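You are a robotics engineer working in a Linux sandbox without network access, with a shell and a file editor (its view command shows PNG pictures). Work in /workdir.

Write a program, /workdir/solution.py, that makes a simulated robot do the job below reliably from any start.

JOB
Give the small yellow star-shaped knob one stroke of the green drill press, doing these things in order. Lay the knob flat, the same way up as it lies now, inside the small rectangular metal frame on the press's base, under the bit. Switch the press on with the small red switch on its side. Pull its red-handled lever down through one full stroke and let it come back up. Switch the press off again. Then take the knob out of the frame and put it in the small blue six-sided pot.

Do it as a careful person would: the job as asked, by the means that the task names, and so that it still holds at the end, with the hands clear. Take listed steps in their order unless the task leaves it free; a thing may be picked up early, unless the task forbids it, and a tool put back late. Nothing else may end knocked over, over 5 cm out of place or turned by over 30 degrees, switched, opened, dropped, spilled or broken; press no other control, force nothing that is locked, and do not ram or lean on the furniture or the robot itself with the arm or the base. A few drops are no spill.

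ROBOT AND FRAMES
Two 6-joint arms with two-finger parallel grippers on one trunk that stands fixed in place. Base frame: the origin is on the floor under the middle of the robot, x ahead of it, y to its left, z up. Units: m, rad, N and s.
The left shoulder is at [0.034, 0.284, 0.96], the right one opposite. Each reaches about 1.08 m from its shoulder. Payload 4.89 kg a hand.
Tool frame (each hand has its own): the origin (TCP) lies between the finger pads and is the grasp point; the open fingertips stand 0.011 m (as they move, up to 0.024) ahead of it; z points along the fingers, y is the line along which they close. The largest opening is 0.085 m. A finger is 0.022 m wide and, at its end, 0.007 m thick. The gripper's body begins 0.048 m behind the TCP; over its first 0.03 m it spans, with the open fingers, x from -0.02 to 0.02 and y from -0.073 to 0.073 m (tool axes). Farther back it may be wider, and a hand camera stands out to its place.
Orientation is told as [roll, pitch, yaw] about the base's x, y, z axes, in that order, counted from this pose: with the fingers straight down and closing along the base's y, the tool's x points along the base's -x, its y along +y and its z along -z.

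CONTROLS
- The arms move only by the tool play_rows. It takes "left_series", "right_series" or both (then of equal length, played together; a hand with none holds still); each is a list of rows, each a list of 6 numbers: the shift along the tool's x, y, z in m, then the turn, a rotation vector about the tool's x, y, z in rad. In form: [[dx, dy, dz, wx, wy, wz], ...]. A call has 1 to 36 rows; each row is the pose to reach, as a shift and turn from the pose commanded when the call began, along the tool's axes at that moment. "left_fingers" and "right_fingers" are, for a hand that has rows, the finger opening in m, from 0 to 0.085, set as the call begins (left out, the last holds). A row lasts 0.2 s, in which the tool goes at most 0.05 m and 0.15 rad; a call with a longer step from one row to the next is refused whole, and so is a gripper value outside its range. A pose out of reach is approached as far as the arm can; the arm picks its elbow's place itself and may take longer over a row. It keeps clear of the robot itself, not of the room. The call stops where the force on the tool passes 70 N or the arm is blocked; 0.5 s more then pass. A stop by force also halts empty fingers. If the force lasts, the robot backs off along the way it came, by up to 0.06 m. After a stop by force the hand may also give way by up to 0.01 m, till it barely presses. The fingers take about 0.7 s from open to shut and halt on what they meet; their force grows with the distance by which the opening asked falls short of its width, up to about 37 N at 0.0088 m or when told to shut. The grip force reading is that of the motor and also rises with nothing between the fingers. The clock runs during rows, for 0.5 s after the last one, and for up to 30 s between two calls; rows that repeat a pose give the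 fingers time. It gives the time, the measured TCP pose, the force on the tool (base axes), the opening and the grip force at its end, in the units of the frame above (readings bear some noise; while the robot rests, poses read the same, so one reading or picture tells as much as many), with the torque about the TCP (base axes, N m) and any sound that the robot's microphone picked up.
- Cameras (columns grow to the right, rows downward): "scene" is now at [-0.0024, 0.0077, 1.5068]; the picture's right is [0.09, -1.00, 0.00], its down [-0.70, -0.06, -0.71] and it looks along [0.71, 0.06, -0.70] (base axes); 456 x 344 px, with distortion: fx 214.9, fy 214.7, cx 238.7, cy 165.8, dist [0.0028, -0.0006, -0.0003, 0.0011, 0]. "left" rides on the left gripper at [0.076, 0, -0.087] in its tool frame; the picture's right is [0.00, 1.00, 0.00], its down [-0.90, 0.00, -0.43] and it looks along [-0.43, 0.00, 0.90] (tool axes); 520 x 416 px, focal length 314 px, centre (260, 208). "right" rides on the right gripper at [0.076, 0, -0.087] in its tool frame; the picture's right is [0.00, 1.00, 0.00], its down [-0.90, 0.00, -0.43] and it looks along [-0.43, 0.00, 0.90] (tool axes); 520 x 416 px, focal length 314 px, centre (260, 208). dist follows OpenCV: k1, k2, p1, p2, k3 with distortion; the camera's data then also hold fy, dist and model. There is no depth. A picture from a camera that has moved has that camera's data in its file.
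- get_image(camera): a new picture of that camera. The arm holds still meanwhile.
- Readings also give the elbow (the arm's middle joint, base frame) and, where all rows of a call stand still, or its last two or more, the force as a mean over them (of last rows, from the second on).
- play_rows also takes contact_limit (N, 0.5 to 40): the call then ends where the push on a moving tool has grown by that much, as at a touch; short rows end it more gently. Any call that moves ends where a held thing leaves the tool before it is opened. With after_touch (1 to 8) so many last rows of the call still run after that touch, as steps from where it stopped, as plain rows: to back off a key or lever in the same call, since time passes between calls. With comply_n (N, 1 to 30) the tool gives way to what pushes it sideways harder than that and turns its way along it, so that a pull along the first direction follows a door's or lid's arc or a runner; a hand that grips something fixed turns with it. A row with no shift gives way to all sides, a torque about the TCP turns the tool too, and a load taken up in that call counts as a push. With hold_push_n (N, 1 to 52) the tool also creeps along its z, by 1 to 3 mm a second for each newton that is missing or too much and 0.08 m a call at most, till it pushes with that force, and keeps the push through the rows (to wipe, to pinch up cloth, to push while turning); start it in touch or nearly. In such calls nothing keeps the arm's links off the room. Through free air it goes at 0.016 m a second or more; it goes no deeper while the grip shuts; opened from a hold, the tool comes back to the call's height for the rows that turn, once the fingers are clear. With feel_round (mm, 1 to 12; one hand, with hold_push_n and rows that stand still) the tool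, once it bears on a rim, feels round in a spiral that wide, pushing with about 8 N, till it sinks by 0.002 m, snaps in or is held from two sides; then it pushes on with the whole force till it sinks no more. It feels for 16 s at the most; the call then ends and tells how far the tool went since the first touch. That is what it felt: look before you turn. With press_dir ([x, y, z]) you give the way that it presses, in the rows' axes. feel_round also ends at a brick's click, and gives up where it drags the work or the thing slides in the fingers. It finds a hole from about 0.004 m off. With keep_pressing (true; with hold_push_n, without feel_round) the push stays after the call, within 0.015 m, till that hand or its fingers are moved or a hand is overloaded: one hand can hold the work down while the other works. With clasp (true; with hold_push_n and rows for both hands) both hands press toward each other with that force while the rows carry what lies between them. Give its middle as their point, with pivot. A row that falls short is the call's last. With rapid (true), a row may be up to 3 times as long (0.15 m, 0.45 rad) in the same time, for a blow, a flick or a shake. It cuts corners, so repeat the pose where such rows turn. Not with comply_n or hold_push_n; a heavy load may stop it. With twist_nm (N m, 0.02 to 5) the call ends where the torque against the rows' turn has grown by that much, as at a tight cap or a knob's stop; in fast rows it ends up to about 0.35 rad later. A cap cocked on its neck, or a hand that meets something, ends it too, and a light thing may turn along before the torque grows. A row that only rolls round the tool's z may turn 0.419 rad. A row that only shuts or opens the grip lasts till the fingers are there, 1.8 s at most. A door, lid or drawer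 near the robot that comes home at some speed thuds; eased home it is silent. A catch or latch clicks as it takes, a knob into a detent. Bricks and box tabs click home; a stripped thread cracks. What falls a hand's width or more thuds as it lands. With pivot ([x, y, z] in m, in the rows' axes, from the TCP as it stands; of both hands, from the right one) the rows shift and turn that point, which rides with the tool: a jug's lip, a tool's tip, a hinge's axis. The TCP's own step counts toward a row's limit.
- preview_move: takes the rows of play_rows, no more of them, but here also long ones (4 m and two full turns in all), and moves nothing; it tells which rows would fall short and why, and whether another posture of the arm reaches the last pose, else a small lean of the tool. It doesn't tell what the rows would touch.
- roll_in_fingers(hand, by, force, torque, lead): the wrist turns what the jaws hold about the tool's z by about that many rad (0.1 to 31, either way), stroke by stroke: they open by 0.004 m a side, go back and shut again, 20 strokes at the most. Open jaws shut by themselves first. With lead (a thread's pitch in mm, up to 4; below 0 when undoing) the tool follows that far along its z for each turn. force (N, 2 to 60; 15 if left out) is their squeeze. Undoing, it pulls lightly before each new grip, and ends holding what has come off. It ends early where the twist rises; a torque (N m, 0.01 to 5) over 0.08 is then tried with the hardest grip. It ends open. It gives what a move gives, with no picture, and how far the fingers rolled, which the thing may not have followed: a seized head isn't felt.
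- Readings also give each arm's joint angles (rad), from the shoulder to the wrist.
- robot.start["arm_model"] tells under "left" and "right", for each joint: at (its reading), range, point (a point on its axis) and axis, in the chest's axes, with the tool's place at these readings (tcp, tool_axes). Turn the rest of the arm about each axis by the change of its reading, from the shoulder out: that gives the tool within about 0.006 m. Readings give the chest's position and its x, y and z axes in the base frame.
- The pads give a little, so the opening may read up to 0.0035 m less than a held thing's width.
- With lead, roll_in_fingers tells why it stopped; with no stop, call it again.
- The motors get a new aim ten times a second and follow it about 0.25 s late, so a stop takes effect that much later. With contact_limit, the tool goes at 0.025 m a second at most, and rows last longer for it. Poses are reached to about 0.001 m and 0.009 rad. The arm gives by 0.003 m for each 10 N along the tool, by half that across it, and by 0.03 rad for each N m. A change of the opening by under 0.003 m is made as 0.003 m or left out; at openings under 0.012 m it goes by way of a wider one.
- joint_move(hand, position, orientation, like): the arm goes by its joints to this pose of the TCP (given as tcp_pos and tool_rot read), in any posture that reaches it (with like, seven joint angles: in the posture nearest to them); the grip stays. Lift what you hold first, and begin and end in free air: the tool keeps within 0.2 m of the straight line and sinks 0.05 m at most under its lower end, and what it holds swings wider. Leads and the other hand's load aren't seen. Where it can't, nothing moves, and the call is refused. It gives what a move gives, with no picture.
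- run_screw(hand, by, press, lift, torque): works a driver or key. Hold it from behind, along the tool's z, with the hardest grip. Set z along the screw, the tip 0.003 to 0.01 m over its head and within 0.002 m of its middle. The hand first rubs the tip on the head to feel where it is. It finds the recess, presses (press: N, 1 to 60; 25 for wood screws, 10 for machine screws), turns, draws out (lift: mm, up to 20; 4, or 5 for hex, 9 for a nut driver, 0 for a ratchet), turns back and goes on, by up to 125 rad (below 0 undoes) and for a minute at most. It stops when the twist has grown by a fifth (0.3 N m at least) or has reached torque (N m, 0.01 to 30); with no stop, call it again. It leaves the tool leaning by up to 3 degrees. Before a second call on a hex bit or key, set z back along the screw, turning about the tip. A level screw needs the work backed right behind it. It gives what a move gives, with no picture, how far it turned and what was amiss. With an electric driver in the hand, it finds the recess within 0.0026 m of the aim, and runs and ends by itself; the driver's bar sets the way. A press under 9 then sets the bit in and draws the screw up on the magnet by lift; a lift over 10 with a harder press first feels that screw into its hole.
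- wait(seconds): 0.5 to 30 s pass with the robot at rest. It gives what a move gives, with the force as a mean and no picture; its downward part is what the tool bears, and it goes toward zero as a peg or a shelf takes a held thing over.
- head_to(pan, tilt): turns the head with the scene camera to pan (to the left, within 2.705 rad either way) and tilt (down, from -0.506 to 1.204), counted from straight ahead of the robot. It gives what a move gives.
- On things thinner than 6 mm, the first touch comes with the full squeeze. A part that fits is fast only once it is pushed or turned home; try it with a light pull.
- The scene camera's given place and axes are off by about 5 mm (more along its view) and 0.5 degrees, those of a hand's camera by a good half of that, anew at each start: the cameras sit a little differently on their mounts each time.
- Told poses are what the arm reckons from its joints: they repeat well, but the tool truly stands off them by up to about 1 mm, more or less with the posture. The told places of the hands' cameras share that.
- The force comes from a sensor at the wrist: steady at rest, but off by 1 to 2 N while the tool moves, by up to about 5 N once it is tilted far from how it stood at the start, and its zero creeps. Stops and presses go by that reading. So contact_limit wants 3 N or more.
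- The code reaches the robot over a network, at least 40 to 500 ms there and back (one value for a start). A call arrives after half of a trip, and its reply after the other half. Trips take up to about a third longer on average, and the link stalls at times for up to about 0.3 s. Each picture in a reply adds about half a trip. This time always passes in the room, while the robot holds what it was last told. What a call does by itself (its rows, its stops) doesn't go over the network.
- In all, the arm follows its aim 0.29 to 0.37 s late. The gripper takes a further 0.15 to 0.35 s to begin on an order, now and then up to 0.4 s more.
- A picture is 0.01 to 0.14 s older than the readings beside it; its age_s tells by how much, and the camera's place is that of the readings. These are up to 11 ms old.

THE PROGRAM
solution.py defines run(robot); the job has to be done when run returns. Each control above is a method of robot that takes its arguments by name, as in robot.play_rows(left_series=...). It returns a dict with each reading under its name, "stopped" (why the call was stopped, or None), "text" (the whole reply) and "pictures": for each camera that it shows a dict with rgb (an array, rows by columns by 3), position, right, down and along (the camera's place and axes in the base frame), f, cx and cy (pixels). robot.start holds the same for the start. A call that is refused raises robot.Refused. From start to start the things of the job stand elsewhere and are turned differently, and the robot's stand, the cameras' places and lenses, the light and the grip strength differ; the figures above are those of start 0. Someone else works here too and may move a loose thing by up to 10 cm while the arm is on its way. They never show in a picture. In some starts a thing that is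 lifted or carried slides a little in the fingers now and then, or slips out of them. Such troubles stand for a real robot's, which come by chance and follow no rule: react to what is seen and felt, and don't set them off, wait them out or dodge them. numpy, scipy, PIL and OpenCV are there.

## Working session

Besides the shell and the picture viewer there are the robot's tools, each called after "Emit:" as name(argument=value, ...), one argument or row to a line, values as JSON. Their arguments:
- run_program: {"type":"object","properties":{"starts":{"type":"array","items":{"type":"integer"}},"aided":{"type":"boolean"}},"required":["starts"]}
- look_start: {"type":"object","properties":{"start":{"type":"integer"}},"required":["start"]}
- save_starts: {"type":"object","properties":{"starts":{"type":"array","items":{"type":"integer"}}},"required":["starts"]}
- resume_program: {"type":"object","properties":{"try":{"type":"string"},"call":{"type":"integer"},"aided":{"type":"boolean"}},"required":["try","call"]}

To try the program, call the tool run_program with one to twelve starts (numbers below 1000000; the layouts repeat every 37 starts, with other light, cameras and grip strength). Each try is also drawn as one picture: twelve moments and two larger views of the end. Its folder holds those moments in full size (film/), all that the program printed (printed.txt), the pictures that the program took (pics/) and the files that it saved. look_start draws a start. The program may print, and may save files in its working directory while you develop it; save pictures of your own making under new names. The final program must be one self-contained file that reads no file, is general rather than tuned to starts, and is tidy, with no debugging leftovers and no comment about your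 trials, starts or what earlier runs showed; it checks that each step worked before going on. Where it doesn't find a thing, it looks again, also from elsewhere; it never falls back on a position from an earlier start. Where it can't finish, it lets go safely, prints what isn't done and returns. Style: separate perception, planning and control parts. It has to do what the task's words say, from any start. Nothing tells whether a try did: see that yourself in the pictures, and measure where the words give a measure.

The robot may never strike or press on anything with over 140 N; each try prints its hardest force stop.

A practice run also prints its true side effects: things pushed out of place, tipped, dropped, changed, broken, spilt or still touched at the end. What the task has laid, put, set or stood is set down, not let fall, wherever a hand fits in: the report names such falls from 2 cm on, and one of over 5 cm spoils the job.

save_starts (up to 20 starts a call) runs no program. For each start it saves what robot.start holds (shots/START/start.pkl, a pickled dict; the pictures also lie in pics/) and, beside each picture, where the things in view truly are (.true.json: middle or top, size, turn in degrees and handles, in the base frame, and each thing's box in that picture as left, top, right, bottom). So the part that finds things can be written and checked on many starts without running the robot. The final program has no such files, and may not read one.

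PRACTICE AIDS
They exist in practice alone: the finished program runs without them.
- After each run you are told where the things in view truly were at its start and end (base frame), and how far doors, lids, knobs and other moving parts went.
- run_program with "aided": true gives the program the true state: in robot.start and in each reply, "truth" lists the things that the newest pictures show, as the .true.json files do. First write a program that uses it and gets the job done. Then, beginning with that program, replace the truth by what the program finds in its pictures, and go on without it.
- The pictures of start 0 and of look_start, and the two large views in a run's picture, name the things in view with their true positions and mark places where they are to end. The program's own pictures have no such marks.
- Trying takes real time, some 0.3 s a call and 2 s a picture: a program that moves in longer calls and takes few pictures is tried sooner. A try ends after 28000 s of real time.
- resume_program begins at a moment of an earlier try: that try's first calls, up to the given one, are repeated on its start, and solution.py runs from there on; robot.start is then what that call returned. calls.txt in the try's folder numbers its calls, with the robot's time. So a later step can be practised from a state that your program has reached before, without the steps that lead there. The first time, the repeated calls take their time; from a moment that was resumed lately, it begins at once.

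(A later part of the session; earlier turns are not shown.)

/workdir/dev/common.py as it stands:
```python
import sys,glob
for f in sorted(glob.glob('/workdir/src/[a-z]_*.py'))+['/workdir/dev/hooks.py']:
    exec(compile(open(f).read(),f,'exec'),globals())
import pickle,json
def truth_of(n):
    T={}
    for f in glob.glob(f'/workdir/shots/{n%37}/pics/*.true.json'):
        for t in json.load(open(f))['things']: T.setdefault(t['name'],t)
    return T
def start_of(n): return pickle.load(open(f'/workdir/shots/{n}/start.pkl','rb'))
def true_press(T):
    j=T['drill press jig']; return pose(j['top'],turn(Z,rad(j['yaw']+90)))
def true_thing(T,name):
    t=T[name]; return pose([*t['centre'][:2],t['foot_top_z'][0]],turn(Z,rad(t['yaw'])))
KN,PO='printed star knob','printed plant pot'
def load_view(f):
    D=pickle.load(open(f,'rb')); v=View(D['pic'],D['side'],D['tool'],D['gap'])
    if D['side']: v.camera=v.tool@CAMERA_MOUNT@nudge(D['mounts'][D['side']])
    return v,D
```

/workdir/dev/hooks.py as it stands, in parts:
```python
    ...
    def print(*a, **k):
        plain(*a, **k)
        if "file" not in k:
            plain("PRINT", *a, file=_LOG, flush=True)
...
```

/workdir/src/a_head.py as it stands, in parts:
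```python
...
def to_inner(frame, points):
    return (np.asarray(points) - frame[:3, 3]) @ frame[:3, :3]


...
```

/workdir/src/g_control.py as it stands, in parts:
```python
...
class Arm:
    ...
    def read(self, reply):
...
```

Emit:
run_program(
  starts=[1122,1754,2391,3021,3651,4281,4913,5543,6173,6803,7433,8063],
)

```text
start 1122: the program ran to its end; ended at 219 s after 89 calls; force stops 0; side effects: none; picture: runs/015_start1122/film.png
truly, at the start (base frame, m): printed star knob middle [0.786, -0.115, 0.752], turned 180.0 degrees; drill press jig top [0.753, 0.074, 0.76], turned -45.0 degrees; drill press power switch middle [0.784, 0.16, 0.935], slid to 0.0 (shut 0.0, open 0.014); drill press lever middle [0.781, 0.034, 1.029], turned to -0.0 degrees (shut 0.0, open 78.0); printed plant pot middle [0.721, 0.199, 0.768], turned 41.0 degrees
truly, at the end (base frame, m): printed star knob middle [0.722, 0.199, 0.756], turned 171.0 degrees; drill press jig top [0.753, 0.074, 0.76], turned -45.0 degrees; drill press power switch middle [0.784, 0.16, 0.935], slid to -0.0 (shut 0.0, open 0.014); drill press lever middle [0.781, 0.034, 1.029], turned to -0.0 degrees (shut 0.0, open 78.0); printed plant pot middle [0.722, 0.199, 0.768], turned 40.0 degrees
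truly, parts that move: drill press power switch slides from 0 (shut) to 14 (open) mm: 0 at the start, 0 to 14 on the way, -0 at the end; drill press lever turns from 0 (shut) to 78 (open) degrees: -0 at the start, -0 to 76.6 on the way, -0 at the end; drill press ram slides from 0 (shut) to 55 (open) mm: -0 at the start, -0 to 53.5 on the way, -0 at the end; drill press chuck turns from 0 (shut) to 360 (open) degrees: 0 at the start, 0 to 149216 on the way, 149216 at the end; disc sander disc turns from 0 (shut) to 360 (open) degrees: 0 at the start, 0 to 0 on the way, 0 at the end
The job is done.

start 1754: the program ran to its end; ended at 209 s after 84 calls; force stops 0; side effects: none; picture: runs/015_start1754/film.png
truly, at the start (base frame, m): printed star knob middle [0.699, -0.133, 0.752], turned 13.0 degrees; drill press jig top [0.682, 0.003, 0.76], turned -45.0 degrees; drill press power switch middle [0.713, 0.089, 0.935], slid to 0.0 (shut 0.0, open 0.014); drill press lever middle [0.711, -0.037, 1.029], turned to -0.0 degrees (shut 0.0, open 78.0); printed plant pot middle [0.495, 0.006, 0.768], turned 27.0 degrees; drill press ram middle [0.683, 0.005, 0.943], slid to -0.0 (shut 0.0, open 0.055)
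truly, at the end (base frame, m): printed star knob middle [0.497, 0.006, 0.756], turned 39.0 degrees; drill press jig top [0.682, 0.003, 0.76], turned -45.0 degrees; drill press power switch middle [0.713, 0.089, 0.935], slid to 0.0 (shut 0.0, open 0.014); drill press lever middle [0.711, -0.037, 1.029], turned to -0.0 degrees (shut 0.0, open 78.0); printed plant pot middle [0.496, 0.006, 0.768], turned 26.0 degrees
truly, parts that move: drill press power switch slides from 0 (shut) to 14 (open) mm: 0 at the start, 0 to 14 on the way, 0 at the end; drill press lever turns from 0 (shut) to 78 (open) degrees: -0 at the start, -0 to 76.6 on the way, -0 at the end; drill press ram slides from 0 (shut) to 55 (open) mm: -0 at the start, -0 to 53.5 on the way, -0 at the end; drill press chuck turns from 0 (shut) to 360 (open) degrees: 0 at the start, 0 to 161858 on the way, 161858 at the end; disc sander disc turns from 0 (shut) to 360 (open) degrees: 0 at the start, 0 to 0 on the way, 0 at the end; red model car rear wheels turns from 0 (shut) to 360 (open) degrees: -0 at the start, -0 to -0 on the way, -0 at the end; red model car front wheels turns from 0 (shut) to 360 (open) degrees: -0 at the start, -0 to -0 on the way, -0 at the end
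The job is done.

start 2391: the program ran to its end; ended at 213 s after 85 calls; force stops 0; side effects: none; picture: runs/015_start2391/film.png
truly, at the start (base frame, m): printed star knob middle [0.723, -0.183, 0.752], turned -145.0 degrees; drill press jig top [0.682, 0.074, 0.76], turned -45.0 degrees; drill press power switch middle [0.713, 0.159, 0.935], slid to 0.0 (shut 0.0, open 0.014); drill press lever middle [0.711, 0.033, 1.029], turned to -0.0 degrees (shut 0.0, open 78.0); printed plant pot middle [0.532, 0.213, 0.768], turned -141.0 degrees; drill press ram middle [0.683, 0.075, 0.943], slid to -0.0 (shut 0.0, open 0.055)
truly, at the end (base frame, m): printed star knob middle [0.532, 0.214, 0.756], turned -105.0 degrees; drill press jig top [0.682, 0.074, 0.76], turned -45.0 degrees; drill press power switch middle [0.713, 0.159, 0.935], slid to -0.0 (shut 0.0, open 0.014); drill press lever middle [0.711, 0.033, 1.029], turned to -0.0 degrees (shut 0.0, open 78.0); printed plant pot middle [0.532, 0.213, 0.768], turned -141.0 degrees; camera lens middle [0.234, 0.997, 0.98], turned 45.0 degrees; red model car rear wheels middle [0.378, 0.883, 0.913], turned to -0.0 degrees (shut 0.0, open 360.0); model car middle [0.389, 0.841, 0.928], turned 105.0 degrees; filament spool middle [0.282, 0.962, 0.71], turned -39.0 degrees; filament spool middle [0.151, 1.092, 0.71], turned 86.0 degrees; filament spool middle [0.351, 0.893, 0.71], turned -83.0 degrees
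truly, parts that move: drill press power switch slides from 0 (shut) to 14 (open) mm: 0 at the start, 0 to 14 on the way, -0 at the end; drill press lever turns from 0 (shut) to 78 (open) degrees: -0 at the start, -0 to 76.6 on the way, -0 at the end; drill press ram slides from 0 (shut) to 55 (open) mm: -0 at the start, -0 to 53.4 on the way, -0 at the end; red model car rear wheels turns from 0 (shut) to 360 (open) degrees: -0 at the start, -0 to -0 on the way, -0 at the end; red model car front wheels turns from 0 (shut) to 360 (open) degrees: -0 at the start, -0 to -0 on the way, -0 at the end; drill press chuck turns from 0 (shut) to 360 (open) degrees: 0 at the start, 0 to 154710 on the way, 154710 at the end; disc sander disc turns from 0 (shut) to 360 (open) degrees: 0 at the start, 0 to 0 on the way, 0 at the end; disc sander power switch slides from 0 (shut) to 14 (open) mm: 0 at the start, 0 to 0 on the way, 0 at the end
The job is done.

start 3021: the program ran to its end; ended at 239 s after 86 calls; force stops 0; side effects: none; picture: runs/015_start3021/film.png
truly, at the start (base frame, m): printed star knob middle [0.849, -0.098, 0.752], turned 95.0 degrees; drill press jig top [0.612, 0.003, 0.76], turned -45.0 degrees; drill press power switch middle [0.642, 0.089, 0.935], slid to 0.0 (shut 0.0, open 0.014); drill press lever middle [0.64, -0.037, 1.029], turned to -0.0 degrees (shut 0.0, open 78.0); printed plant pot middle [0.588, 0.217, 0.768], turned -11.0 degrees; drill press ram middle [0.613, 0.005, 0.943], slid to -0.0 (shut 0.0, open 0.055); drill press chuck middle [0.612, 0.003, 0.861], turned to 0.0 degrees (shut 0.0, open 360.0)
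truly, at the end (base frame, m): printed star knob middle [0.589, 0.217, 0.756], turned 56.0 degrees; drill press jig top [0.612, 0.003, 0.76], turned -45.0 degrees; drill press power switch middle [0.642, 0.089, 0.935], slid to -0.0 (shut 0.0, open 0.014); drill press lever middle [0.64, -0.037, 1.029], turned to -0.0 degrees (shut 0.0, open 78.0); printed plant pot middle [0.588, 0.217, 0.768], turned -10.0 degrees
truly, parts that move: drill press power switch slides from 0 (shut) to 14 (open) mm: 0 at the start, 0 to 14 on the way, -0 at the end; drill press lever turns from 0 (shut) to 78 (open) degrees: -0 at the start, -0 to 76.6 on the way, -0 at the end; drill press ram slides from 0 (shut) to 55 (open) mm: -0 at the start, -0 to 53.5 on the way, -0 at the end; drill press chuck turns from 0 (shut) to 360 (open) degrees: 0 at the start, 0 to 163977 on the way, 163977 at the end; blue model car rear wheels turns from 0 (shut) to 360 (open) degrees: -0 at the start, -0 to -0 on the way, -0 at the end; disc sander disc turns from 0 (shut) to 360 (open) degrees: 0 at the start, 0 to 0 on the way, 0 at the end; red model car front wheels turns from 0 (shut) to 360 (open) degrees: -0 at the start, -0 to -0 on the way, -0 at the end; blue model car front wheels turns from 0 (shut) to 360 (open) degrees: -0 at the start, -0 to -0 on the way, -0 at the end
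The job is done.

start 3651: the program ran to its end; ended at 231 s after 84 calls; force stops 0; side effects: none; picture: runs/015_start3651/film.png
truly, at the start (base frame, m): printed star knob middle [0.878, -0.004, 0.752], turned 4.0 degrees; drill press jig top [0.647, 0.109, 0.76], turned -45.0 degrees; drill press power switch middle [0.678, 0.195, 0.935], slid to 0.0 (shut 0.0, open 0.014); drill press lever middle [0.675, 0.069, 1.029], turned to -0.0 degrees (shut 0.0, open 78.0); printed plant pot middle [0.541, 0.046, 0.768], turned 72.0 degrees; drill press ram middle [0.648, 0.111, 0.943], slid to -0.0 (shut 0.0, open 0.055)
truly, at the end (base frame, m): printed star knob middle [0.54, 0.046, 0.756], turned 57.0 degrees; drill press jig top [0.647, 0.109, 0.76], turned -45.0 degrees; drill press power switch middle [0.678, 0.195, 0.935], slid to -0.0 (shut 0.0, open 0.014); drill press lever middle [0.675, 0.069, 1.029], turned to -0.0 degrees (shut 0.0, open 78.0); printed plant pot middle [0.541, 0.046, 0.768], turned 72.0 degrees; model car middle [0.354, 0.877, 0.928], turned 105.0 degrees; red model car rear wheels middle [0.343, 0.918, 0.913], turned to -0.0 degrees (shut 0.0, open 360.0); red model car front wheels middle [0.365, 0.835, 0.913], turned to -0.0 degrees (shut 0.0, open 360.0); filament spool middle [0.246, 0.997, 0.71], turned -39.0 degrees; filament spool middle [0.315, 0.928, 0.71], turned -83.0 degrees; filament spool middle [0.372, 0.871, 0.71], turned 43.0 degrees; filament spool middle [0.116, 1.127, 0.71], turned 86.0 degrees; model car middle [0.495, 0.735, 0.928], turned 120.0 degrees
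truly, parts that move: drill press power switch slides from 0 (shut) to 14 (open) mm: 0 at the start, 0 to 14 on the way, -0 at the end; drill press lever turns from 0 (shut) to 78 (open) degrees: -0 at the start, -0 to 76.6 on the way, -0 at the end; drill press ram slides from 0 (shut) to 55 (open) mm: -0 at the start, -0 to 53.5 on the way, -0 at the end; red model car rear wheels turns from 0 (shut) to 360 (open) degrees: -0 at the start, -0 to -0 on the way, -0 at the end; red model car front wheels turns from 0 (shut) to 360 (open) degrees: -0 at the start, -0 to -0 on the way, -0 at the end; blue model car rear wheels turns from 0 (shut) to 360 (open) degrees: -0 at the start, -0 to -0 on the way, -0 at the end; drill press chuck turns from 0 (shut) to 360 (open) degrees: 0 at the start, 0 to 158728 on the way, 158728 at the end; disc sander disc turns from 0 (shut) to 360 (open) degrees: 0 at the start, 0 to 0 on the way, 0 at the end
The job is done.

start 4281: the program ran to its end; ended at 230 s after 88 calls; force stops 0; side effects: none; picture: runs/015_start4281/film.png
truly, at the start (base frame, m): printed star knob middle [0.633, -0.011, 0.752], turned 1.0 degrees; drill press jig top [0.682, 0.074, 0.76], turned -45.0 degrees; drill press power switch middle [0.713, 0.159, 0.935], slid to 0.0 (shut 0.0, open 0.014); drill press lever middle [0.711, 0.033, 1.029], turned to -0.0 degrees (shut 0.0, open 78.0); printed plant pot middle [0.527, 0.05, 0.768], turned 49.0 degrees; drill press ram middle [0.683, 0.075, 0.943], slid to -0.0 (shut 0.0, open 0.055)
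truly, at the end (base frame, m): printed star knob middle [0.527, 0.05, 0.756], turned -7.0 degrees; drill press jig top [0.682, 0.074, 0.76], turned -45.0 degrees; drill press power switch middle [0.713, 0.159, 0.935], slid to -0.0 (shut 0.0, open 0.014); drill press lever middle [0.711, 0.033, 1.029], turned to -0.0 degrees (shut 0.0, open 78.0); printed plant pot middle [0.528, 0.049, 0.768], turned 48.0 degrees; filament spool middle [0.282, 0.962, 0.71], turned -39.0 degrees
truly, parts that move: drill press power switch slides from 0 (shut) to 14 (open) mm: 0 at the start, 0 to 14 on the way, -0 at the end; drill press lever turns from 0 (shut) to 78 (open) degrees: -0 at the start, -0 to 76.6 on the way, -0 at the end; drill press ram slides from 0 (shut) to 55 (open) mm: -0 at the start, -0 to 53.5 on the way, -0 at the end; red model car rear wheels turns from 0 (shut) to 360 (open) degrees: -0 at the start, -0 to -0 on the way, -0 at the end; red model car front wheels turns from 0 (shut) to 360 (open) degrees: -0 at the start, -0 to -0 on the way, -0 at the end; drill press chuck turns from 0 (shut) to 360 (open) degrees: 0 at the start, 0 to 153875 on the way, 153875 at the end; disc sander disc turns from 0 (shut) to 360 (open) degrees: 0 at the start, 0 to 0 on the way, 0 at the end
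The job is done.

start 4913: the program ran to its end; ended at 261 s after 84 calls; force stops 0; side effects: none; picture: runs/015_start4913/film.png
truly, at the start (base frame, m): printed star knob middle [0.815, -0.02, 0.752], turned 103.0 degrees; drill press jig top [0.541, 0.074, 0.76], turned -45.0 degrees; drill press power switch middle [0.572, 0.159, 0.935], slid to 0.0 (shut 0.0, open 0.014); drill press lever middle [0.569, 0.033, 1.029], turned to -0.0 degrees (shut 0.0, open 78.0); printed plant pot middle [0.461, 0.178, 0.768], turned 111.0 degrees; drill press ram middle [0.542, 0.075, 0.943], slid to -0.0 (shut 0.0, open 0.055); drill press chuck middle [0.541, 0.074, 0.861], turned to 0.0 degrees (shut 0.0, open 360.0)
truly, at the end (base frame, m): printed star knob middle [0.461, 0.178, 0.756], turned 128.0 degrees; drill press jig top [0.541, 0.074, 0.76], turned -45.0 degrees; drill press power switch middle [0.572, 0.159, 0.935], slid to -0.0 (shut 0.0, open 0.014); drill press lever middle [0.569, 0.033, 1.029], turned to -0.0 degrees (shut 0.0, open 78.0); printed plant pot middle [0.461, 0.178, 0.768], turned 111.0 degrees; filament spool middle [0.209, 0.893, 0.71], turned -83.0 degrees; filament spool middle [0.266, 0.836, 0.71], turned 43.0 degrees
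truly, parts that move: drill press power switch slides from 0 (shut) to 14 (open) mm: 0 at the start, 0 to 14 on the way, -0 at the end; drill press lever turns from 0 (shut) to 78 (open) degrees: -0 at the start, -0 to 76.6 on the way, -0 at the end; drill press ram slides from 0 (shut) to 55 (open) mm: -0 at the start, -0 to 53.5 on the way, -0 at the end; drill press chuck turns from 0 (shut) to 360 (open) degrees: 0 at the start, 0 to 176649 on the way, 176649 at the end; blue model car rear wheels turns from 0 (shut) to 360 (open) degrees: -0 at the start, -0 to -0 on the way, -0 at the end; blue model car front wheels turns from 0 (shut) to 360 (open) degrees: -0 at the start, -0 to -0 on the way, -0 at the end; disc sander disc turns from 0 (shut) to 360 (open) degrees: 0 at the start, 0 to 0 on the way, 0 at the end
The job is done.

start 5543: the program ran to its end; ended at 217 s after 85 calls; force stops 0; side effects: none; picture: runs/015_start5543/film.png
truly, at the start (base frame, m): printed star knob middle [0.771, -0.022, 0.752], turned 162.0 degrees; drill press jig top [0.682, 0.074, 0.76], turned -45.0 degrees; drill press power switch middle [0.713, 0.159, 0.935], slid to 0.0 (shut 0.0, open 0.014); drill press lever middle [0.711, 0.033, 1.029], turned to -0.0 degrees (shut 0.0, open 78.0); printed plant pot middle [0.539, 0.201, 0.768], turned -14.0 degrees
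truly, at the end (base frame, m): printed star knob middle [0.54, 0.201, 0.756], turned -159.0 degrees; drill press jig top [0.682, 0.074, 0.76], turned -45.0 degrees; drill press power switch middle [0.713, 0.159, 0.935], slid to -0.0 (shut 0.0, open 0.014); drill press lever middle [0.711, 0.033, 1.029], turned to -0.0 degrees (shut 0.0, open 78.0); printed plant pot middle [0.54, 0.201, 0.768], turned -15.0 degrees; camera lens middle [0.234, 0.997, 0.98], turned 45.0 degrees; red model car rear wheels middle [0.378, 0.883, 0.913], turned to -0.0 degrees (shut 0.0, open 360.0); model car middle [0.389, 0.841, 0.928], turned 105.0 degrees; filament spool middle [0.282, 0.962, 0.71], turned -39.0 degrees; filament spool middle [0.151, 1.092, 0.71], turned 86.0 degrees; filament spool middle [0.351, 0.893, 0.71], turned -83.0 degrees
truly, parts that move: drill press power switch slides from 0 (shut) to 14 (open) mm: 0 at the start, 0 to 14 on the way, -0 at the end; drill press lever turns from 0 (shut) to 78 (open) degrees: -0 at the start, -0 to 76.6 on the way, -0 at the end; red model car rear wheels turns from 0 (shut) to 360 (open) degrees: -0 at the start, -0 to -0 on the way, -0 at the end; red model car front wheels turns from 0 (shut) to 360 (open) degrees: -0 at the start, -0 to -0 on the way, -0 at the end; drill press ram slides from 0 (shut) to 55 (open) mm: -0 at the start, -0 to 53.5 on the way, -0 at the end; drill press chuck turns from 0 (shut) to 360 (open) degrees: 0 at the start, 0 to 154635 on the way, 154635 at the end; disc sander disc turns from 0 (shut) to 360 (open) degrees: 0 at the start, 0 to 0 on the way, 0 at the end
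The job is done.

start 6173: the program ran to its end; ended at 225 s after 86 calls; force stops 0; side effects: none; picture: runs/015_start6173/film.png
truly, at the start (base frame, m): printed star knob middle [0.973, -0.092, 0.752], turned 162.0 degrees; drill press jig top [0.753, 0.074, 0.76], turned -45.0 degrees; drill press power switch middle [0.784, 0.16, 0.935], slid to 0.0 (shut 0.0, open 0.014); drill press lever middle [0.781, 0.034, 1.029], turned to -0.0 degrees (shut 0.0, open 78.0); printed plant pot middle [0.669, 0.256, 0.768], turned 42.0 degrees; drill press ram middle [0.754, 0.075, 0.943], slid to -0.0 (shut 0.0, open 0.055)
truly, at the end (base frame, m): printed star knob middle [0.668, 0.256, 0.756], turned -161.0 degrees; drill press jig top [0.753, 0.074, 0.76], turned -45.0 degrees; drill press power switch middle [0.784, 0.16, 0.935], slid to -0.0 (shut 0.0, open 0.014); drill press lever middle [0.781, 0.034, 1.029], turned to -0.0 degrees (shut 0.0, open 78.0); printed plant pot middle [0.669, 0.256, 0.768], turned 42.0 degrees; camera lens middle [0.304, 0.997, 0.98], turned 45.0 degrees; filament spool middle [0.222, 1.092, 0.71], turned 86.0 degrees; filament spool middle [0.352, 0.962, 0.71], turned -39.0 degrees; filament spool middle [0.153, 1.161, 0.71], turned -169.0 degrees
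truly, parts that move: drill press power switch slides from 0 (shut) to 14 (open) mm: 0 at the start, 0 to 14 on the way, -0 at the end; drill press lever turns from 0 (shut) to 78 (open) degrees: -0 at the start, -0 to 76.6 on the way, -0 at the end; drill press ram slides from 0 (shut) to 55 (open) mm: -0 at the start, -0 to 53.5 on the way, -0 at the end; red model car rear wheels turns from 0 (shut) to 360 (open) degrees: -0 at the start, -0 to -0 on the way, -0 at the end; red model car front wheels turns from 0 (shut) to 360 (open) degrees: -0 at the start, -0 to -0 on the way, -0 at the end; disc sander disc turns from 0 (shut) to 360 (open) degrees: 0 at the start, 0 to 0 on the way, 0 at the end; drill press chuck turns from 0 (shut) to 360 (open) degrees: 0 at the start, 0 to 156203 on the way, 156203 at the end; blue model car front wheels turns from 0 (shut) to 360 (open) degrees: -0 at the start, -0 to -0 on the way, -0 at the end
The job is done.

start 6803: the program ran to its end; ended at 222 s after 90 calls; force stops 0; side effects: none; picture: runs/015_start6803/film.png
truly, at the start (base frame, m): printed star knob middle [0.779, -0.243, 0.752], turned 54.0 degrees; drill press jig top [0.682, 0.074, 0.76], turned -45.0 degrees; drill press power switch middle [0.713, 0.16, 0.935], slid to 0.0 (shut 0.0, open 0.014); drill press lever middle [0.711, 0.034, 1.029], turned to -0.0 degrees (shut 0.0, open 78.0); printed plant pot middle [0.594, 0.143, 0.768], turned -58.0 degrees; drill press ram middle [0.683, 0.075, 0.943], slid to -0.0 (shut 0.0, open 0.055); drill press chuck middle [0.682, 0.074, 0.861], turned to 0.0 degrees (shut 0.0, open 360.0)
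truly, at the end (base frame, m): printed star knob middle [0.593, 0.143, 0.756], turned 57.0 degrees; drill press jig top [0.682, 0.074, 0.76], turned -45.0 degrees; drill press power switch middle [0.713, 0.16, 0.935], slid to -0.0 (shut 0.0, open 0.014); drill press lever middle [0.711, 0.034, 1.029], turned to -0.0 degrees (shut 0.0, open 78.0); printed plant pot middle [0.594, 0.143, 0.768], turned -58.0 degrees; filament spool middle [0.282, 0.962, 0.71], turned -39.0 degrees; filament spool middle [0.35, 0.893, 0.71], turned -83.0 degrees
truly, parts that move: drill press power switch slides from 0 (shut) to 14 (open) mm: 0 at the start, 0 to 14 on the way, -0 at the end; drill press lever turns from 0 (shut) to 78 (open) degrees: -0 at the start, -0 to 76.6 on the way, -0 at the end; drill press ram slides from 0 (shut) to 55 (open) mm: -0 at the start, -0 to 53.5 on the way, -0 at the end; drill press chuck turns from 0 (shut) to 360 (open) degrees: 0 at the start, 0 to 152134 on the way, 152134 at the end; red model car rear wheels turns from 0 (shut) to 360 (open) degrees: -0 at the start, -0 to -0 on the way, -0 at the end; red model car front wheels turns from 0 (shut) to 360 (open) degrees: -0 at the start, -0 to -0 on the way, -0 at the end; disc sander disc turns from 0 (shut) to 360 (open) degrees: 0 at the start, 0 to 0 on the way, 0 at the end; disc sander power switch slides from 0 (shut) to 14 (open) mm: 0 at the start, 0 to 0 on the way, 0 at the end
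The job is done.

start 7433: the program ran to its end; ended at 223 s after 88 calls; force stops 0; side effects: none; picture: runs/015_start7433/film.png
truly, at the start (base frame, m): printed star knob middle [0.821, -0.083, 0.752], turned 43.0 degrees; drill press jig top [0.682, 0.074, 0.76], turned -45.0 degrees; drill press power switch middle [0.713, 0.159, 0.935], slid to 0.0 (shut 0.0, open 0.014); drill press lever middle [0.711, 0.033, 1.029], turned to -0.0 degrees (shut 0.0, open 78.0); printed plant pot middle [0.601, 0.256, 0.768], turned 180.0 degrees
truly, at the end (base frame, m): printed star knob middle [0.602, 0.259, 0.756], turned 61.0 degrees; drill press jig top [0.682, 0.074, 0.76], turned -45.0 degrees; drill press power switch middle [0.713, 0.159, 0.935], slid to -0.0 (shut 0.0, open 0.014); drill press lever middle [0.711, 0.033, 1.029], turned to -0.0 degrees (shut 0.0, open 78.0); printed plant pot middle [0.602, 0.26, 0.768], turned -180.0 degrees; filament spool middle [0.282, 0.962, 0.71], turned -39.0 degrees
truly, parts that move: drill press power switch slides from 0 (shut) to 14 (open) mm: 0 at the start, 0 to 14 on the way, -0 at the end; drill press lever turns from 0 (shut) to 78 (open) degrees: -0 at the start, -0 to 76.6 on the way, -0 at the end; red model car rear wheels turns from 0 (shut) to 360 (open) degrees: -0 at the start, -0 to -0 on the way, -0 at the end; red model car front wheels turns from 0 (shut) to 360 (open) degrees: -0 at the start, -0 to -0 on the way, -0 at the end; drill press ram slides from 0 (shut) to 55 (open) mm: -0 at the start, -0 to 53.5 on the way, -0 at the end; drill press chuck turns from 0 (shut) to 360 (open) degrees: 0 at the start, 0 to 154137 on the way, 154137 at the end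; disc sander disc turns from 0 (shut) to 360 (open) degrees: 0 at the start, 0 to 0 on the way, 0 at the end; blue model car front wheels turns from 0 (shut) to 360 (open) degrees: -0 at the start, -0 to -0 on the way, -0 at the end
The job is done.

start 8063: the program ran to its end; ended at 200 s after 81 calls; force stops 0; side effects: none; picture: runs/015_start8063/film.png
truly, at the start (base frame, m): printed star knob middle [0.652, -0.675, 0.752], turned 73.0 degrees; drill press jig top [0.535, -0.43, 0.76], turned -90.0 degrees; drill press power switch middle [0.617, -0.391, 0.935], slid to 0.0 (shut 0.0, open 0.014); drill press lever middle [0.526, -0.479, 1.029], turned to -0.0 degrees (shut 0.0, open 78.0); printed plant pot middle [0.524, -0.274, 0.768], turned 74.0 degrees; drill press ram middle [0.537, -0.43, 0.943], slid to -0.0 (shut 0.0, open 0.055); drill press chuck middle [0.535, -0.43, 0.861], turned to 0.0 degrees (shut 0.0, open 360.0); disc sander disc middle [0.584, -0.83, 0.84], turned to 0.0 degrees (shut 0.0, open 360.0)
truly, at the end (base frame, m): printed star knob middle [0.524, -0.273, 0.756], turned -163.0 degrees; drill press jig top [0.535, -0.43, 0.76], turned -90.0 degrees; drill press power switch middle [0.617, -0.391, 0.935], slid to -0.0 (shut 0.0, open 0.014); drill press lever middle [0.526, -0.479, 1.029], turned to -0.0 degrees (shut 0.0, open 78.0); printed plant pot middle [0.524, -0.274, 0.768], turned 74.0 degrees
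truly, parts that move: drill press power switch slides from 0 (shut) to 14 (open) mm: 0 at the start, 0 to 14 on the way, -0 at the end; drill press lever turns from 0 (shut) to 78 (open) degrees: -0 at the start, -0 to 76.6 on the way, -0 at the end; drill press ram slides from 0 (shut) to 55 (open) mm: -0 at the start, -0 to 53.5 on the way, -0 at the end; drill press chuck turns from 0 (shut) to 360 (open) degrees: 0 at the start, 0 to 137285 on the way, 137285 at the end; disc sander disc turns from 0 (shut) to 360 (open) degrees: 0 at the start, 0 to 0 on the way, 0 at the end
The job is done.
```

```bash
cd /workdir; cat > dev/digest.py <<'E'
"""digest.py RUNPREFIX: one line per try with the weak spots"""
import sys,glob,re
sys.path.insert(0,'/workdir/dev')
from common import *
for d in sorted(glob.glob('/workdir/runs/%s_*'%sys.argv[1])):
    n=int(d.split('start')[1]); L=open(d+'/log.txt').read().split('\n')
    T=truth_of(n); P=true_press(T)
    out=[d.split('/')[-1]]
    def nums(l): return [float(x) for x in re.findall(r'-?\d+\.?\d*(?:e-?\d+)?',l.split(']',1)[1])]
    ks=[nums(l) for l in L if 'seen knob' in l]; ps=[nums(l) for l in L if 'seen pot' in l]
    if ks: out.append('k0err %.1f'%np.linalg.norm(np.array(ks[0][1:3])-1000*to_inner(P,T[KN]['centre'])[:2]))
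    out.append('K '+' '.join('%.2f'%k[0] for k in ks)); out.append('P '+' '.join('%.2f'%k[0] for k in ps))
    out.append('seat '+' '.join('%.1f,%.1f'%(k[1],k[2]) for k in ks if abs(k[1])<31 and abs(k[2])<21))
    out.append('hand '+' '.join('%.2f/%.1f/%.0f'%(h[0],1000*np.linalg.norm(h[1:4]),np.degrees(h[5])) for h in [nums(l) for l in L if 'in hand' in l]))
    out.append('still '+' '.join('%.2f/%.1f/%.2f'%(h[0],1000*h[1],h[2]) for h in [nums(l) for l in L if 'still there' in l]))
    out.append('land %d'%sum('landed' in l for l in L))
    print(' | '.join(out))
    for l in L:
        if 'Setback' in l or 'Stopped' in l or 'FAIL' in l or 'seen no' in l or ('reply' in l and 'thud' not in l) or ('noticed' in l and nums(l)[-1]>0.02): print('     ',l[:170])
E
python dev/digest.py 015
```

```text
015_start1122 | k0err 1.9 | K 0.95 0.93 0.86 | P 0.97 0.97 | seat -11.5,-0.9 -11.6,0.0 | hand 0.94/1.6/-0 0.96/1.0/1 | still 0.96/0.8/1.00 0.85/1.0/0.99 0.96/1.8/1.00 | land 2
015_start1754 | k0err 0.8 | K 0.94 0.89 0.85 | P 0.99 0.99 | seat -10.9,-0.9 -11.3,-0.6 | hand 0.90/1.1/2 0.90/0.7/0 | still 0.93/0.7/1.00 0.81/0.5/1.00 0.93/0.7/1.00 | land 1
015_start2391 | k0err 0.7 | K 0.95 0.92 0.78 | P 0.98 0.98 | seat -11.4,-0.5 -10.6,0.9 | hand 0.93/0.7/2 0.92/2.5/1 | still 0.96/0.8/1.00 0.87/0.8/0.99 0.96/1.2/1.00 | land 1
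015_start3021 | k0err 1.3 | K 0.93 0.78 0.91 0.78 | P 0.98 0.98 | seat -10.5,-1.2 -10.9,0.7 | hand 0.94/0.8/0 0.96/1.0/0 | still 0.94/0.7/1.00 0.75/1.5/1.00 0.77/0.4/1.00 | land 1
015_start3651 | k0err 1.1 | K 0.93 0.94 0.87 | P 0.99 0.99 | seat -11.6,-0.6 -11.5,-0.1 | hand 0.95/0.7/1 0.92/0.4/1 | still 0.94/0.3/1.00 0.73/0.8/1.00 0.92/1.4/1.00 | land 1
015_start4281 | k0err 0.7 | K 0.94 0.85 0.75 | P 0.99 0.99 | seat -10.7,-0.7 -10.9,-1.1 | hand 0.93/0.6/0 0.91/1.1/-1 | still 0.84/0.7/1.00 0.76/0.3/1.00 0.97/0.6/1.00 | land 3
015_start4913 | k0err 1.2 | K 0.92 0.54 0.90 0.84 | P 0.97 0.98 | seat -11.5,-1.6 -11.5,-0.2 | hand 0.96/0.5/0 0.92/1.1/0 | still 0.96/0.3/1.00 0.84/1.4/0.99 0.97/1.0/1.00 | land 1
015_start5543 | k0err 0.6 | K 0.94 0.89 0.82 | P 0.98 0.98 | seat -11.4,-0.9 -10.3,0.5 | hand 0.95/0.9/1 0.83/1.6/1 | still 0.93/0.9/1.00 0.90/0.8/1.00 0.94/1.0/1.00 | land 1
015_start6173 | k0err 0.4 | K 0.94 0.94 0.84 | P 0.99 0.99 | seat -11.7,-0.9 -11.4,0.2 | hand 0.84/1.1/1 0.94/0.9/-0 | still 0.93/0.3/1.00 0.84/1.3/0.99 0.95/0.8/1.00 | land 1
015_start6803 | k0err 1.8 | K 0.95 0.92 0.81 | P 0.97 0.96 | seat -11.6,-0.9 -10.9,-0.0 | hand 0.95/1.1/-0 0.95/1.1/1 | still 0.96/1.0/1.00 0.91/0.5/1.00 0.94/2.2/1.00 | land 2
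015_start7433 | k0err 1.9 | K 0.95 0.90 0.74 | P 0.98 0.98 | seat -11.0,-1.4 -11.1,0.0 | hand 0.94/1.8/-0 0.90/4.7/-0 0.90/0.6/1 | still 0.98/0.8/1.00 0.79/0.8/1.00 0.87/0.7/1.00 | land 1
015_start8063 | k0err 0.4 | K 0.93 0.91 0.78 | P 0.98 0.99 | seat -11.3,-0.9 -11.4,1.0 | hand 0.94/1.5/0 0.93/0.4/0 | still 0.95/0.6/1.00 0.83/1.3/1.00 0.97/0.2/1.00 | land 1
```

View /workdir/runs/015_start7433/film.png

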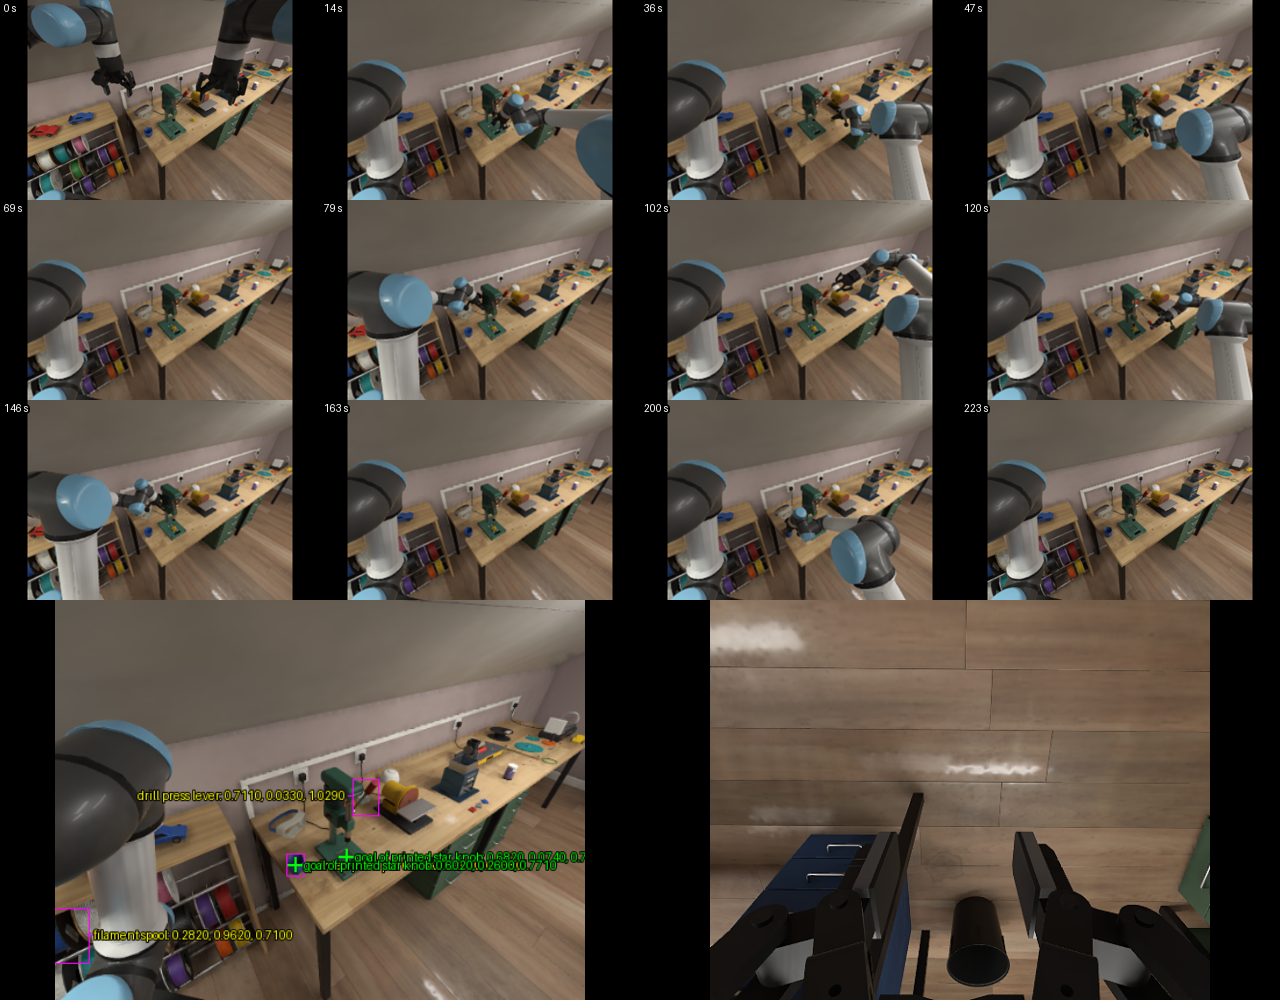

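```bash
cd /workdir; python - <<'E'
import json,glob
d=json.load(open(sorted(glob.glob('shots/0/pics/*scene*.true.json'))[0]))
print({k:(v if k!='things' else len(v)) for k,v in d.items()})
for t in d['things']:
    if 'drill' in t['name'] or 'knob' in t['name'] or 'pot' in t['name']: print(t)
E
ls runs | head -30; for r in runs/003* runs/006* runs/007* runs/008*; do echo == $r; tail -25 $r/printed.txt | cut -c1-200; done
```

```text
{'time_s': 0.0, 'things': 7}
{'name': 'printed star knob', 'centre': [0.752, -0.057, 0.752], 'size': [0.04, 0.038, 0.024], 'yaw': 112.0, 'tilt': 0, 'foot_top_z': [0.74, 0.764], 'box': [260, 168, 268, 175]}
{'name': 'drill press jig', 'top': [0.612, 0.074, 0.76], 'size': [0.042, 0.062], 'yaw': -45.0}
{'name': 'drill press power switch', 'centre': [0.642, 0.159, 0.935], 'handles': [[0.641, 0.161, 0.935]], 'moves': 'slides', 'axis': [-0.71, -0.71, 0.0], 'now': 0.0, 'shut_open': [0.0, 0.014]}
{'name': 'drill press lever', 'centre': [0.64, 0.033, 1.029], 'handles': [[0.615, 0.007, 1.092]], 'moves': 'turns', 'axis': [0.71, -0.71, 0.0], 'pivot': [0.679, 0.071, 0.935], 'now': -0.0, 'shut_open': [0.0, 78.0], 'box': [238, 119, 261, 153]}
{'name': 'printed plant pot', 'centre': [0.58, 0.277, 0.768], 'size': [0.072, 0.062, 0.056], 'yaw': 18.0, 'tilt': 0, 'foot_top_z': [0.74, 0.796], 'box': [178, 181, 195, 200]}
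{'name': 'drill press ram', 'centre': [0.613, 0.075, 0.943], 'moves': 'slides', 'axis': [0.0, 0.0, -1.0], 'now': -0.0, 'shut_open': [0.0, 0.055], 'box': [228, 140, 240, 174]}
{'name': 'drill press chuck', 'centre': [0.612, 0.074, 0.861], 'moves': 'turns', 'axis': [0.0, 0.0, 1.0], 'pivot': [0.612, 0.074, 0.86], 'now': 0.0, 'shut_open': [0.0, 360.0], 'box': [232, 173, 237, 181]}
003_start35
004_start35
005_start35
006_start35
007_start35
008_start35
009_start0
009_start35
010_start0
010_start35
011_start0
011_start1
011_start2
011_start3
011_start35
011_start5
012_start3
013_start16
013_start17
013_start18
013_start19
013_start21
013_start27
013_start28
013_start4
013_start6
013_start8
014_start118
014_start119
014_start120
== runs/003_start35
right_elbow: [0.0349, -0.4131, 1.3839]
left joints allow a turn about the tool's z of: [2.967, -3.142]
chest position: [0.0001, -0.0001, 0.96]
chest axes: [[1.0, 0.0001, 0.0], [-0.0001, 1.0, 0.0], [0.0, 0.0, 1.0]]
head pan, tilt: [-0.284, 0.749]
(-0.3, -0.1, 0.45) (0, 0, 0.1) [-0.0004 -0.0001  0.0005] [ 0.005 -0.555  0.     2.431  2.588  0.918  1.576] None  []
taken
dict_keys(['stopped', 'text', 'taken', 'truth', 'pictures'])
(-0.3, -0.1, 0.4) (0, 0, 0.1) [ 0.0028 -0.0045  0.0065] [ 0.49  -0.061  0.     2.656  3.843  1.665  3.06 ] None  []
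(-0.3, 0, 0.3) (0, 0, 0.15) [-0.021  -0.0754  0.0699] [0.565 0.12  0.    2.632 4.051 1.78  3.06 ] None  []
(-0.2, 0, 0.22) (0, 0, 0.0) [-0.0687 -0.0776  0.1272] [0.522 0.176 0.    2.618 3.944 1.744 3.06 ] None  []
(-0.13, 0, 0.16) (0, 0, 0.0) [-0.0722 -0.062   0.1261] [0.471 0.442 0.    2.491 4.026 1.703 3.046] None  []
(-0.2, 0, 0.16) (0, 0, 0.08) [-0.0684 -0.0647  0.123 ] [0.449 0.745 0.    2.482 4.761 1.628 2.995] None  []
(-0.2, -0.15, 0.2) (0, 0, 0.08) [-0.0274 -0.0581  0.1391] [-0.372  0.236  0.     2.665  3.681  0.236  2.309] None  []
(-0.08, -0.25, 0.25) (0.03, 0, 0.13) [-0.0054 -0.011   0.1399] [-0.316  0.246  0.     1.778  0.929  0.321  0.487] None  []
(-0.12, -0.25, 0.38) (0.03, 0, 0.22) [ 0.0061 -0.0013  0.1424] [-0.339 -0.037  0.     1.775  1.075  0.302  0.899] None  []
[-0.03  -0.163  0.242] [ 0.07  -0.133 -0.008] [-0.0165 -0.0113  0.1346] [0.098 0.056 0.    2.192 2.957 1.4   2.909] None  []
[-0.03  -0.163  0.132] [ 0.07  -0.133 -0.008] [-0.0254 -0.0202  0.1334] [0.038 0.44  0.    2.334 3.693 1.26  2.991] None  []
STOP stopped in row 8 (right hand): the arm was blocked (hand on something outside); the commanded pose is now the measured one
(-0.25, 0.25, 0.45) (0, 0, 0.1) [ 0.0005 -0.0001 -0.0007] [-0.347 -0.469  0.     2.337  1.927  0.483  0.923] None  []
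(-0.2, 0.25, 0.4) (0.05, 0, 0.15) [ 0.0006 -0.0001 -0.0004] [-0.208  0.141  0.     2.62   4.018  0.599  2.878] None  []
(-0.12, 0.2, 0.28) (0.08, 0.03, 0.17) [-0.0296  0.0187  0.0317] [-0.019  0.635  0.     2.372  4.503  0.82   3.056] None  []
(-0.08, 0.12, 0.22) (0.08, 0.04, 0.17) [-0.0348  0.0212  0.0222] [0.286 0.935 0.    2.065 4.65  1.363 3.061] None  []
(-0.02, 0.2, 0.26) (0.08, 0.04, 0.17) [-0.0321  0.0193  0.0256] [-0.084  0.757  0.     2.066  4.161  0.454  2.929] None  []
[-0.117  0.165  0.258] [-0.017  0.135  0.008] [0.0249 0.0129 0.0484] [0.136 0.389 0.    2.44  3.871 1.225 3.06 ] None  []
== runs/006_start35
       disc sander disc 0.0
   cam [-0.0001 -0.0013  0.0014 -0.0041  0.0077 -0.0076]
      knob [0.    0.    0.012] 18.0 0 [0.76, 0.784]
       drill press power switch 0.014
       drill press lever 59.0
      pot [-0.017  0.135  0.008] -22.0 0
       drill press ram 0.0412
       drill press chuck 78348.5
       disc sander disc 0.0
up stop None off [  1.7271  -1.0529  -0.8477 -10.2568  -4.2506 -10.3693] F [-1.7  0.4  2.2] gap 0.0423 grip 0.1 ["right joints allow a turn about the tool's z of: [0.873, -5.061]", 'stops so far: 1, t
   cam [-0.0003 -0.0019  0.0001  0.0005  0.0022  0.0025]
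      knob [0.    0.    0.012] 19.0 0 [0.76, 0.784]
       drill press power switch 0.014
       drill press lever -0.0
      pot [-0.017  0.135  0.008] -22.0 0
       drill press ram -0.0
       drill press chuck 94791.9
skip 0.0007042072486986017
   cam [-0.0004 -0.0019  0.0002  0.0005  0.0021  0.0025]
      knob [0.    0.    0.012] 19.0 0 [0.76, 0.784]
       drill press power switch 0.014
       drill press lever -0.0
      pot [-0.017  0.135  0.008] -22.0 0
       drill press ram -0.0
       drill press chuck 95823.9
== runs/007_start35
   cam [ 0.0016 -0.0001  0.     -0.0023 -0.0011  0.0021]
      [('power switch', 0.014), ('lever', -0.0), ('chuck', 139377.7), ('ram', -0.0), ('disc', 0.0)]
time: 150.7
left_tcp_pos: [0.7028, 0.0783, 0.9601]
left_tool_rot: [-0.009, -1.223, -1.559]
left_contact_force: [-2.7, -4.3, 2.7]
left_mean force: [-2.83, -4.3, 2.83]
left_moment: [0.59, -0.16, 0.26]
left_finger_gap: 0.0171
left_grip_force: 0.0
left_joint angles: [-0.031, 0.611, 0.0, 1.677, 2.206, 0.349, -1.653]
left_elbow: [0.304, 0.4209, 1.3079]
right_tcp_pos: [0.5825, -0.03, 0.8265]
right_tool_rot: [-0.002, -0.597, -0.003]
right_contact_force: [-0.4, 0.6, 1.5]
right_mean force: [-0.33, 0.37, 1.49]
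right_moment: [-0.03, 0.04, -0.05]
right_finger_gap: 0.0343
right_grip_force: 0.0
right_joint angles: [0.546, 0.602, 0.0, 1.986, 3.114, 1.871, 0.468]
right_elbow: [0.2621, -0.289, 1.3101]
right joints allow a turn about the tool's z of: [2.443, -3.491]
chest position: [0.0001, -0.0001, 0.96]
chest axes: [[1.0, 0.0, 0.0], [0.0, 1.0, 0.0], [0.0, 0.0, 1.0]]
head pan, tilt: [-0.284, 0.749]
== runs/008_start35
lv78.0 stop None off [-0.7568  0.1701 -0.3378 -2.6234 -2.2069  1.8584] F [-5.8  1.9  7.5] gap 0.0347 grip 2.5 []
lv79.0 stop None off [-1.1134  1.6482 -1.4323  0.7206 -2.4698  5.7227] F [-4.8  3.2 15. ] gap 0.0360 grip 6.0 []
lv80.0 stop None off [-1.5684  4.1765 -2.0155 -7.8212  3.127   4.4273] F [-7.6  2.3 22.9] gap 0.0367 grip 9.5 []
lv81.0 stop None off [-2.1736  6.7756 -3.2353 -5.6729 -0.9303  5.1333] F [-4.6  8.6 33.6] gap 0.0371 grip 14.4 []
   cam [ 0.001  -0.0011  0.0011 -0.0022  0.0009  0.0003]
      [('power switch', 0.014), ('lever', 76.9), ('ram', 0.0536), ('chuck', 147396.3), ('disc', 0.0)] [(array([-0.011, -0.001,  0.012]), 18.0, 0)]
up stop None off [-0.7805  0.2201  0.2438 -6.0444 -2.804  -2.0793] F [-1.3  0.9  1.7] gap 0.0339 grip 0.1 []
right c=0.039 77 [-0.0001 -0.0006  0.0012  0.0026  0.0014 -0.0014] None
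   cam [ 0.0012 -0.0001 -0.     -0.0007  0.0006  0.0023]
      [('power switch', 0.014), ('lever', -0.0), ('chuck', 177927.6), ('ram', -0.0), ('disc', 0.0)] [(array([-0.011, -0.001,  0.012]), 18.0, 0)]
[{"name": "printed star knob", "centre": [0.624, -0.031, 0.772], "size": [0.04, 0.038, 0.024], "yaw": 18.0, "tilt": 0, "foot_top_z": [0.76, 0.784]}, {"name": "drill press jig", "top": [0.635, -0.03, 0
right c=0.035 74 [ 0.0001  0.0003  0.0008 -0.0004 -0.003  -0.0053] None
down stop None off [-0.0951 -0.8242 -0.1175 -0.8716  1.6714 -1.8572] F [-3.1  1.8  6.7] gap 0.0347 grip 1.1 ['heard: thud']
lv78.0 stop None off [-0.7369  0.1404 -0.0954  1.8166  3.8793  3.0845] F [-5.4  2.6  5.1] gap 0.0347 grip 1.7 []
lv79.0 stop None off [-0.3384 -0.5028 -0.265   5.5163  0.2685 -0.413 ] F [-6.8  2.7  5.3] gap 0.0347 grip 1.6 []
lv80.0 stop None off [-0.5295  0.9489 -0.9415 -5.8228  2.5085  2.5237] F [-6.4  2.4 10.8] gap 0.0353 grip 4.0 []
lv81.0 stop None off [-1.1909  3.4939 -2.189  -6.5508  3.6906  7.8068] F [-6.1  0.8 21.5] gap 0.0364 grip 9.3 []
lv82.0 stop None off [ -2.3198   5.8642  -3.4942 -11.6217  -0.6932   7.4915] F [-6.8  1.1 32.7] gap 0.0374 grip 13.9 []
   cam [ 0.0011 -0.0009  0.0011 -0.0019  0.0009  0.0007]
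      [('power switch', 0.014), ('lever', 78.0), ('ram', 0.0545), ('chuck', 274623.6), ('disc', 0.0)] [(array([-0.099, -0.121, -0.008]), 18.0, 0)]
up stop None off [-0.6095 -0.0283  0.6425 -4.0444 -2.8061 -2.0765] F [-1.4  0.7  1.7] gap 0.0343 grip 0.0 []
right c=0.039 80 [-0.     -0.0007  0.001   0.0035  0.0034  0.0035] None
   cam [ 0.0015  0.0002  0.0001 -0.001  -0.0002  0.0018]
      [('power switch', 0.014), ('lever', -0.0), ('chuck', 308247.6), ('ram', -0.0), ('disc', 0.0)] [(array([-0.099, -0.121, -0.008]), 18.0, 0)]
[{"name": "printed star knob", "centre": [0.536, -0.151, 0.752], "size": [0.04, 0.038, 0.024], "yaw": 18.0, "tilt": 0, "foot_top_z": [0.74, 0.764]}, {"name": "drill press jig", "top": [0.635, -0.03, 0
```

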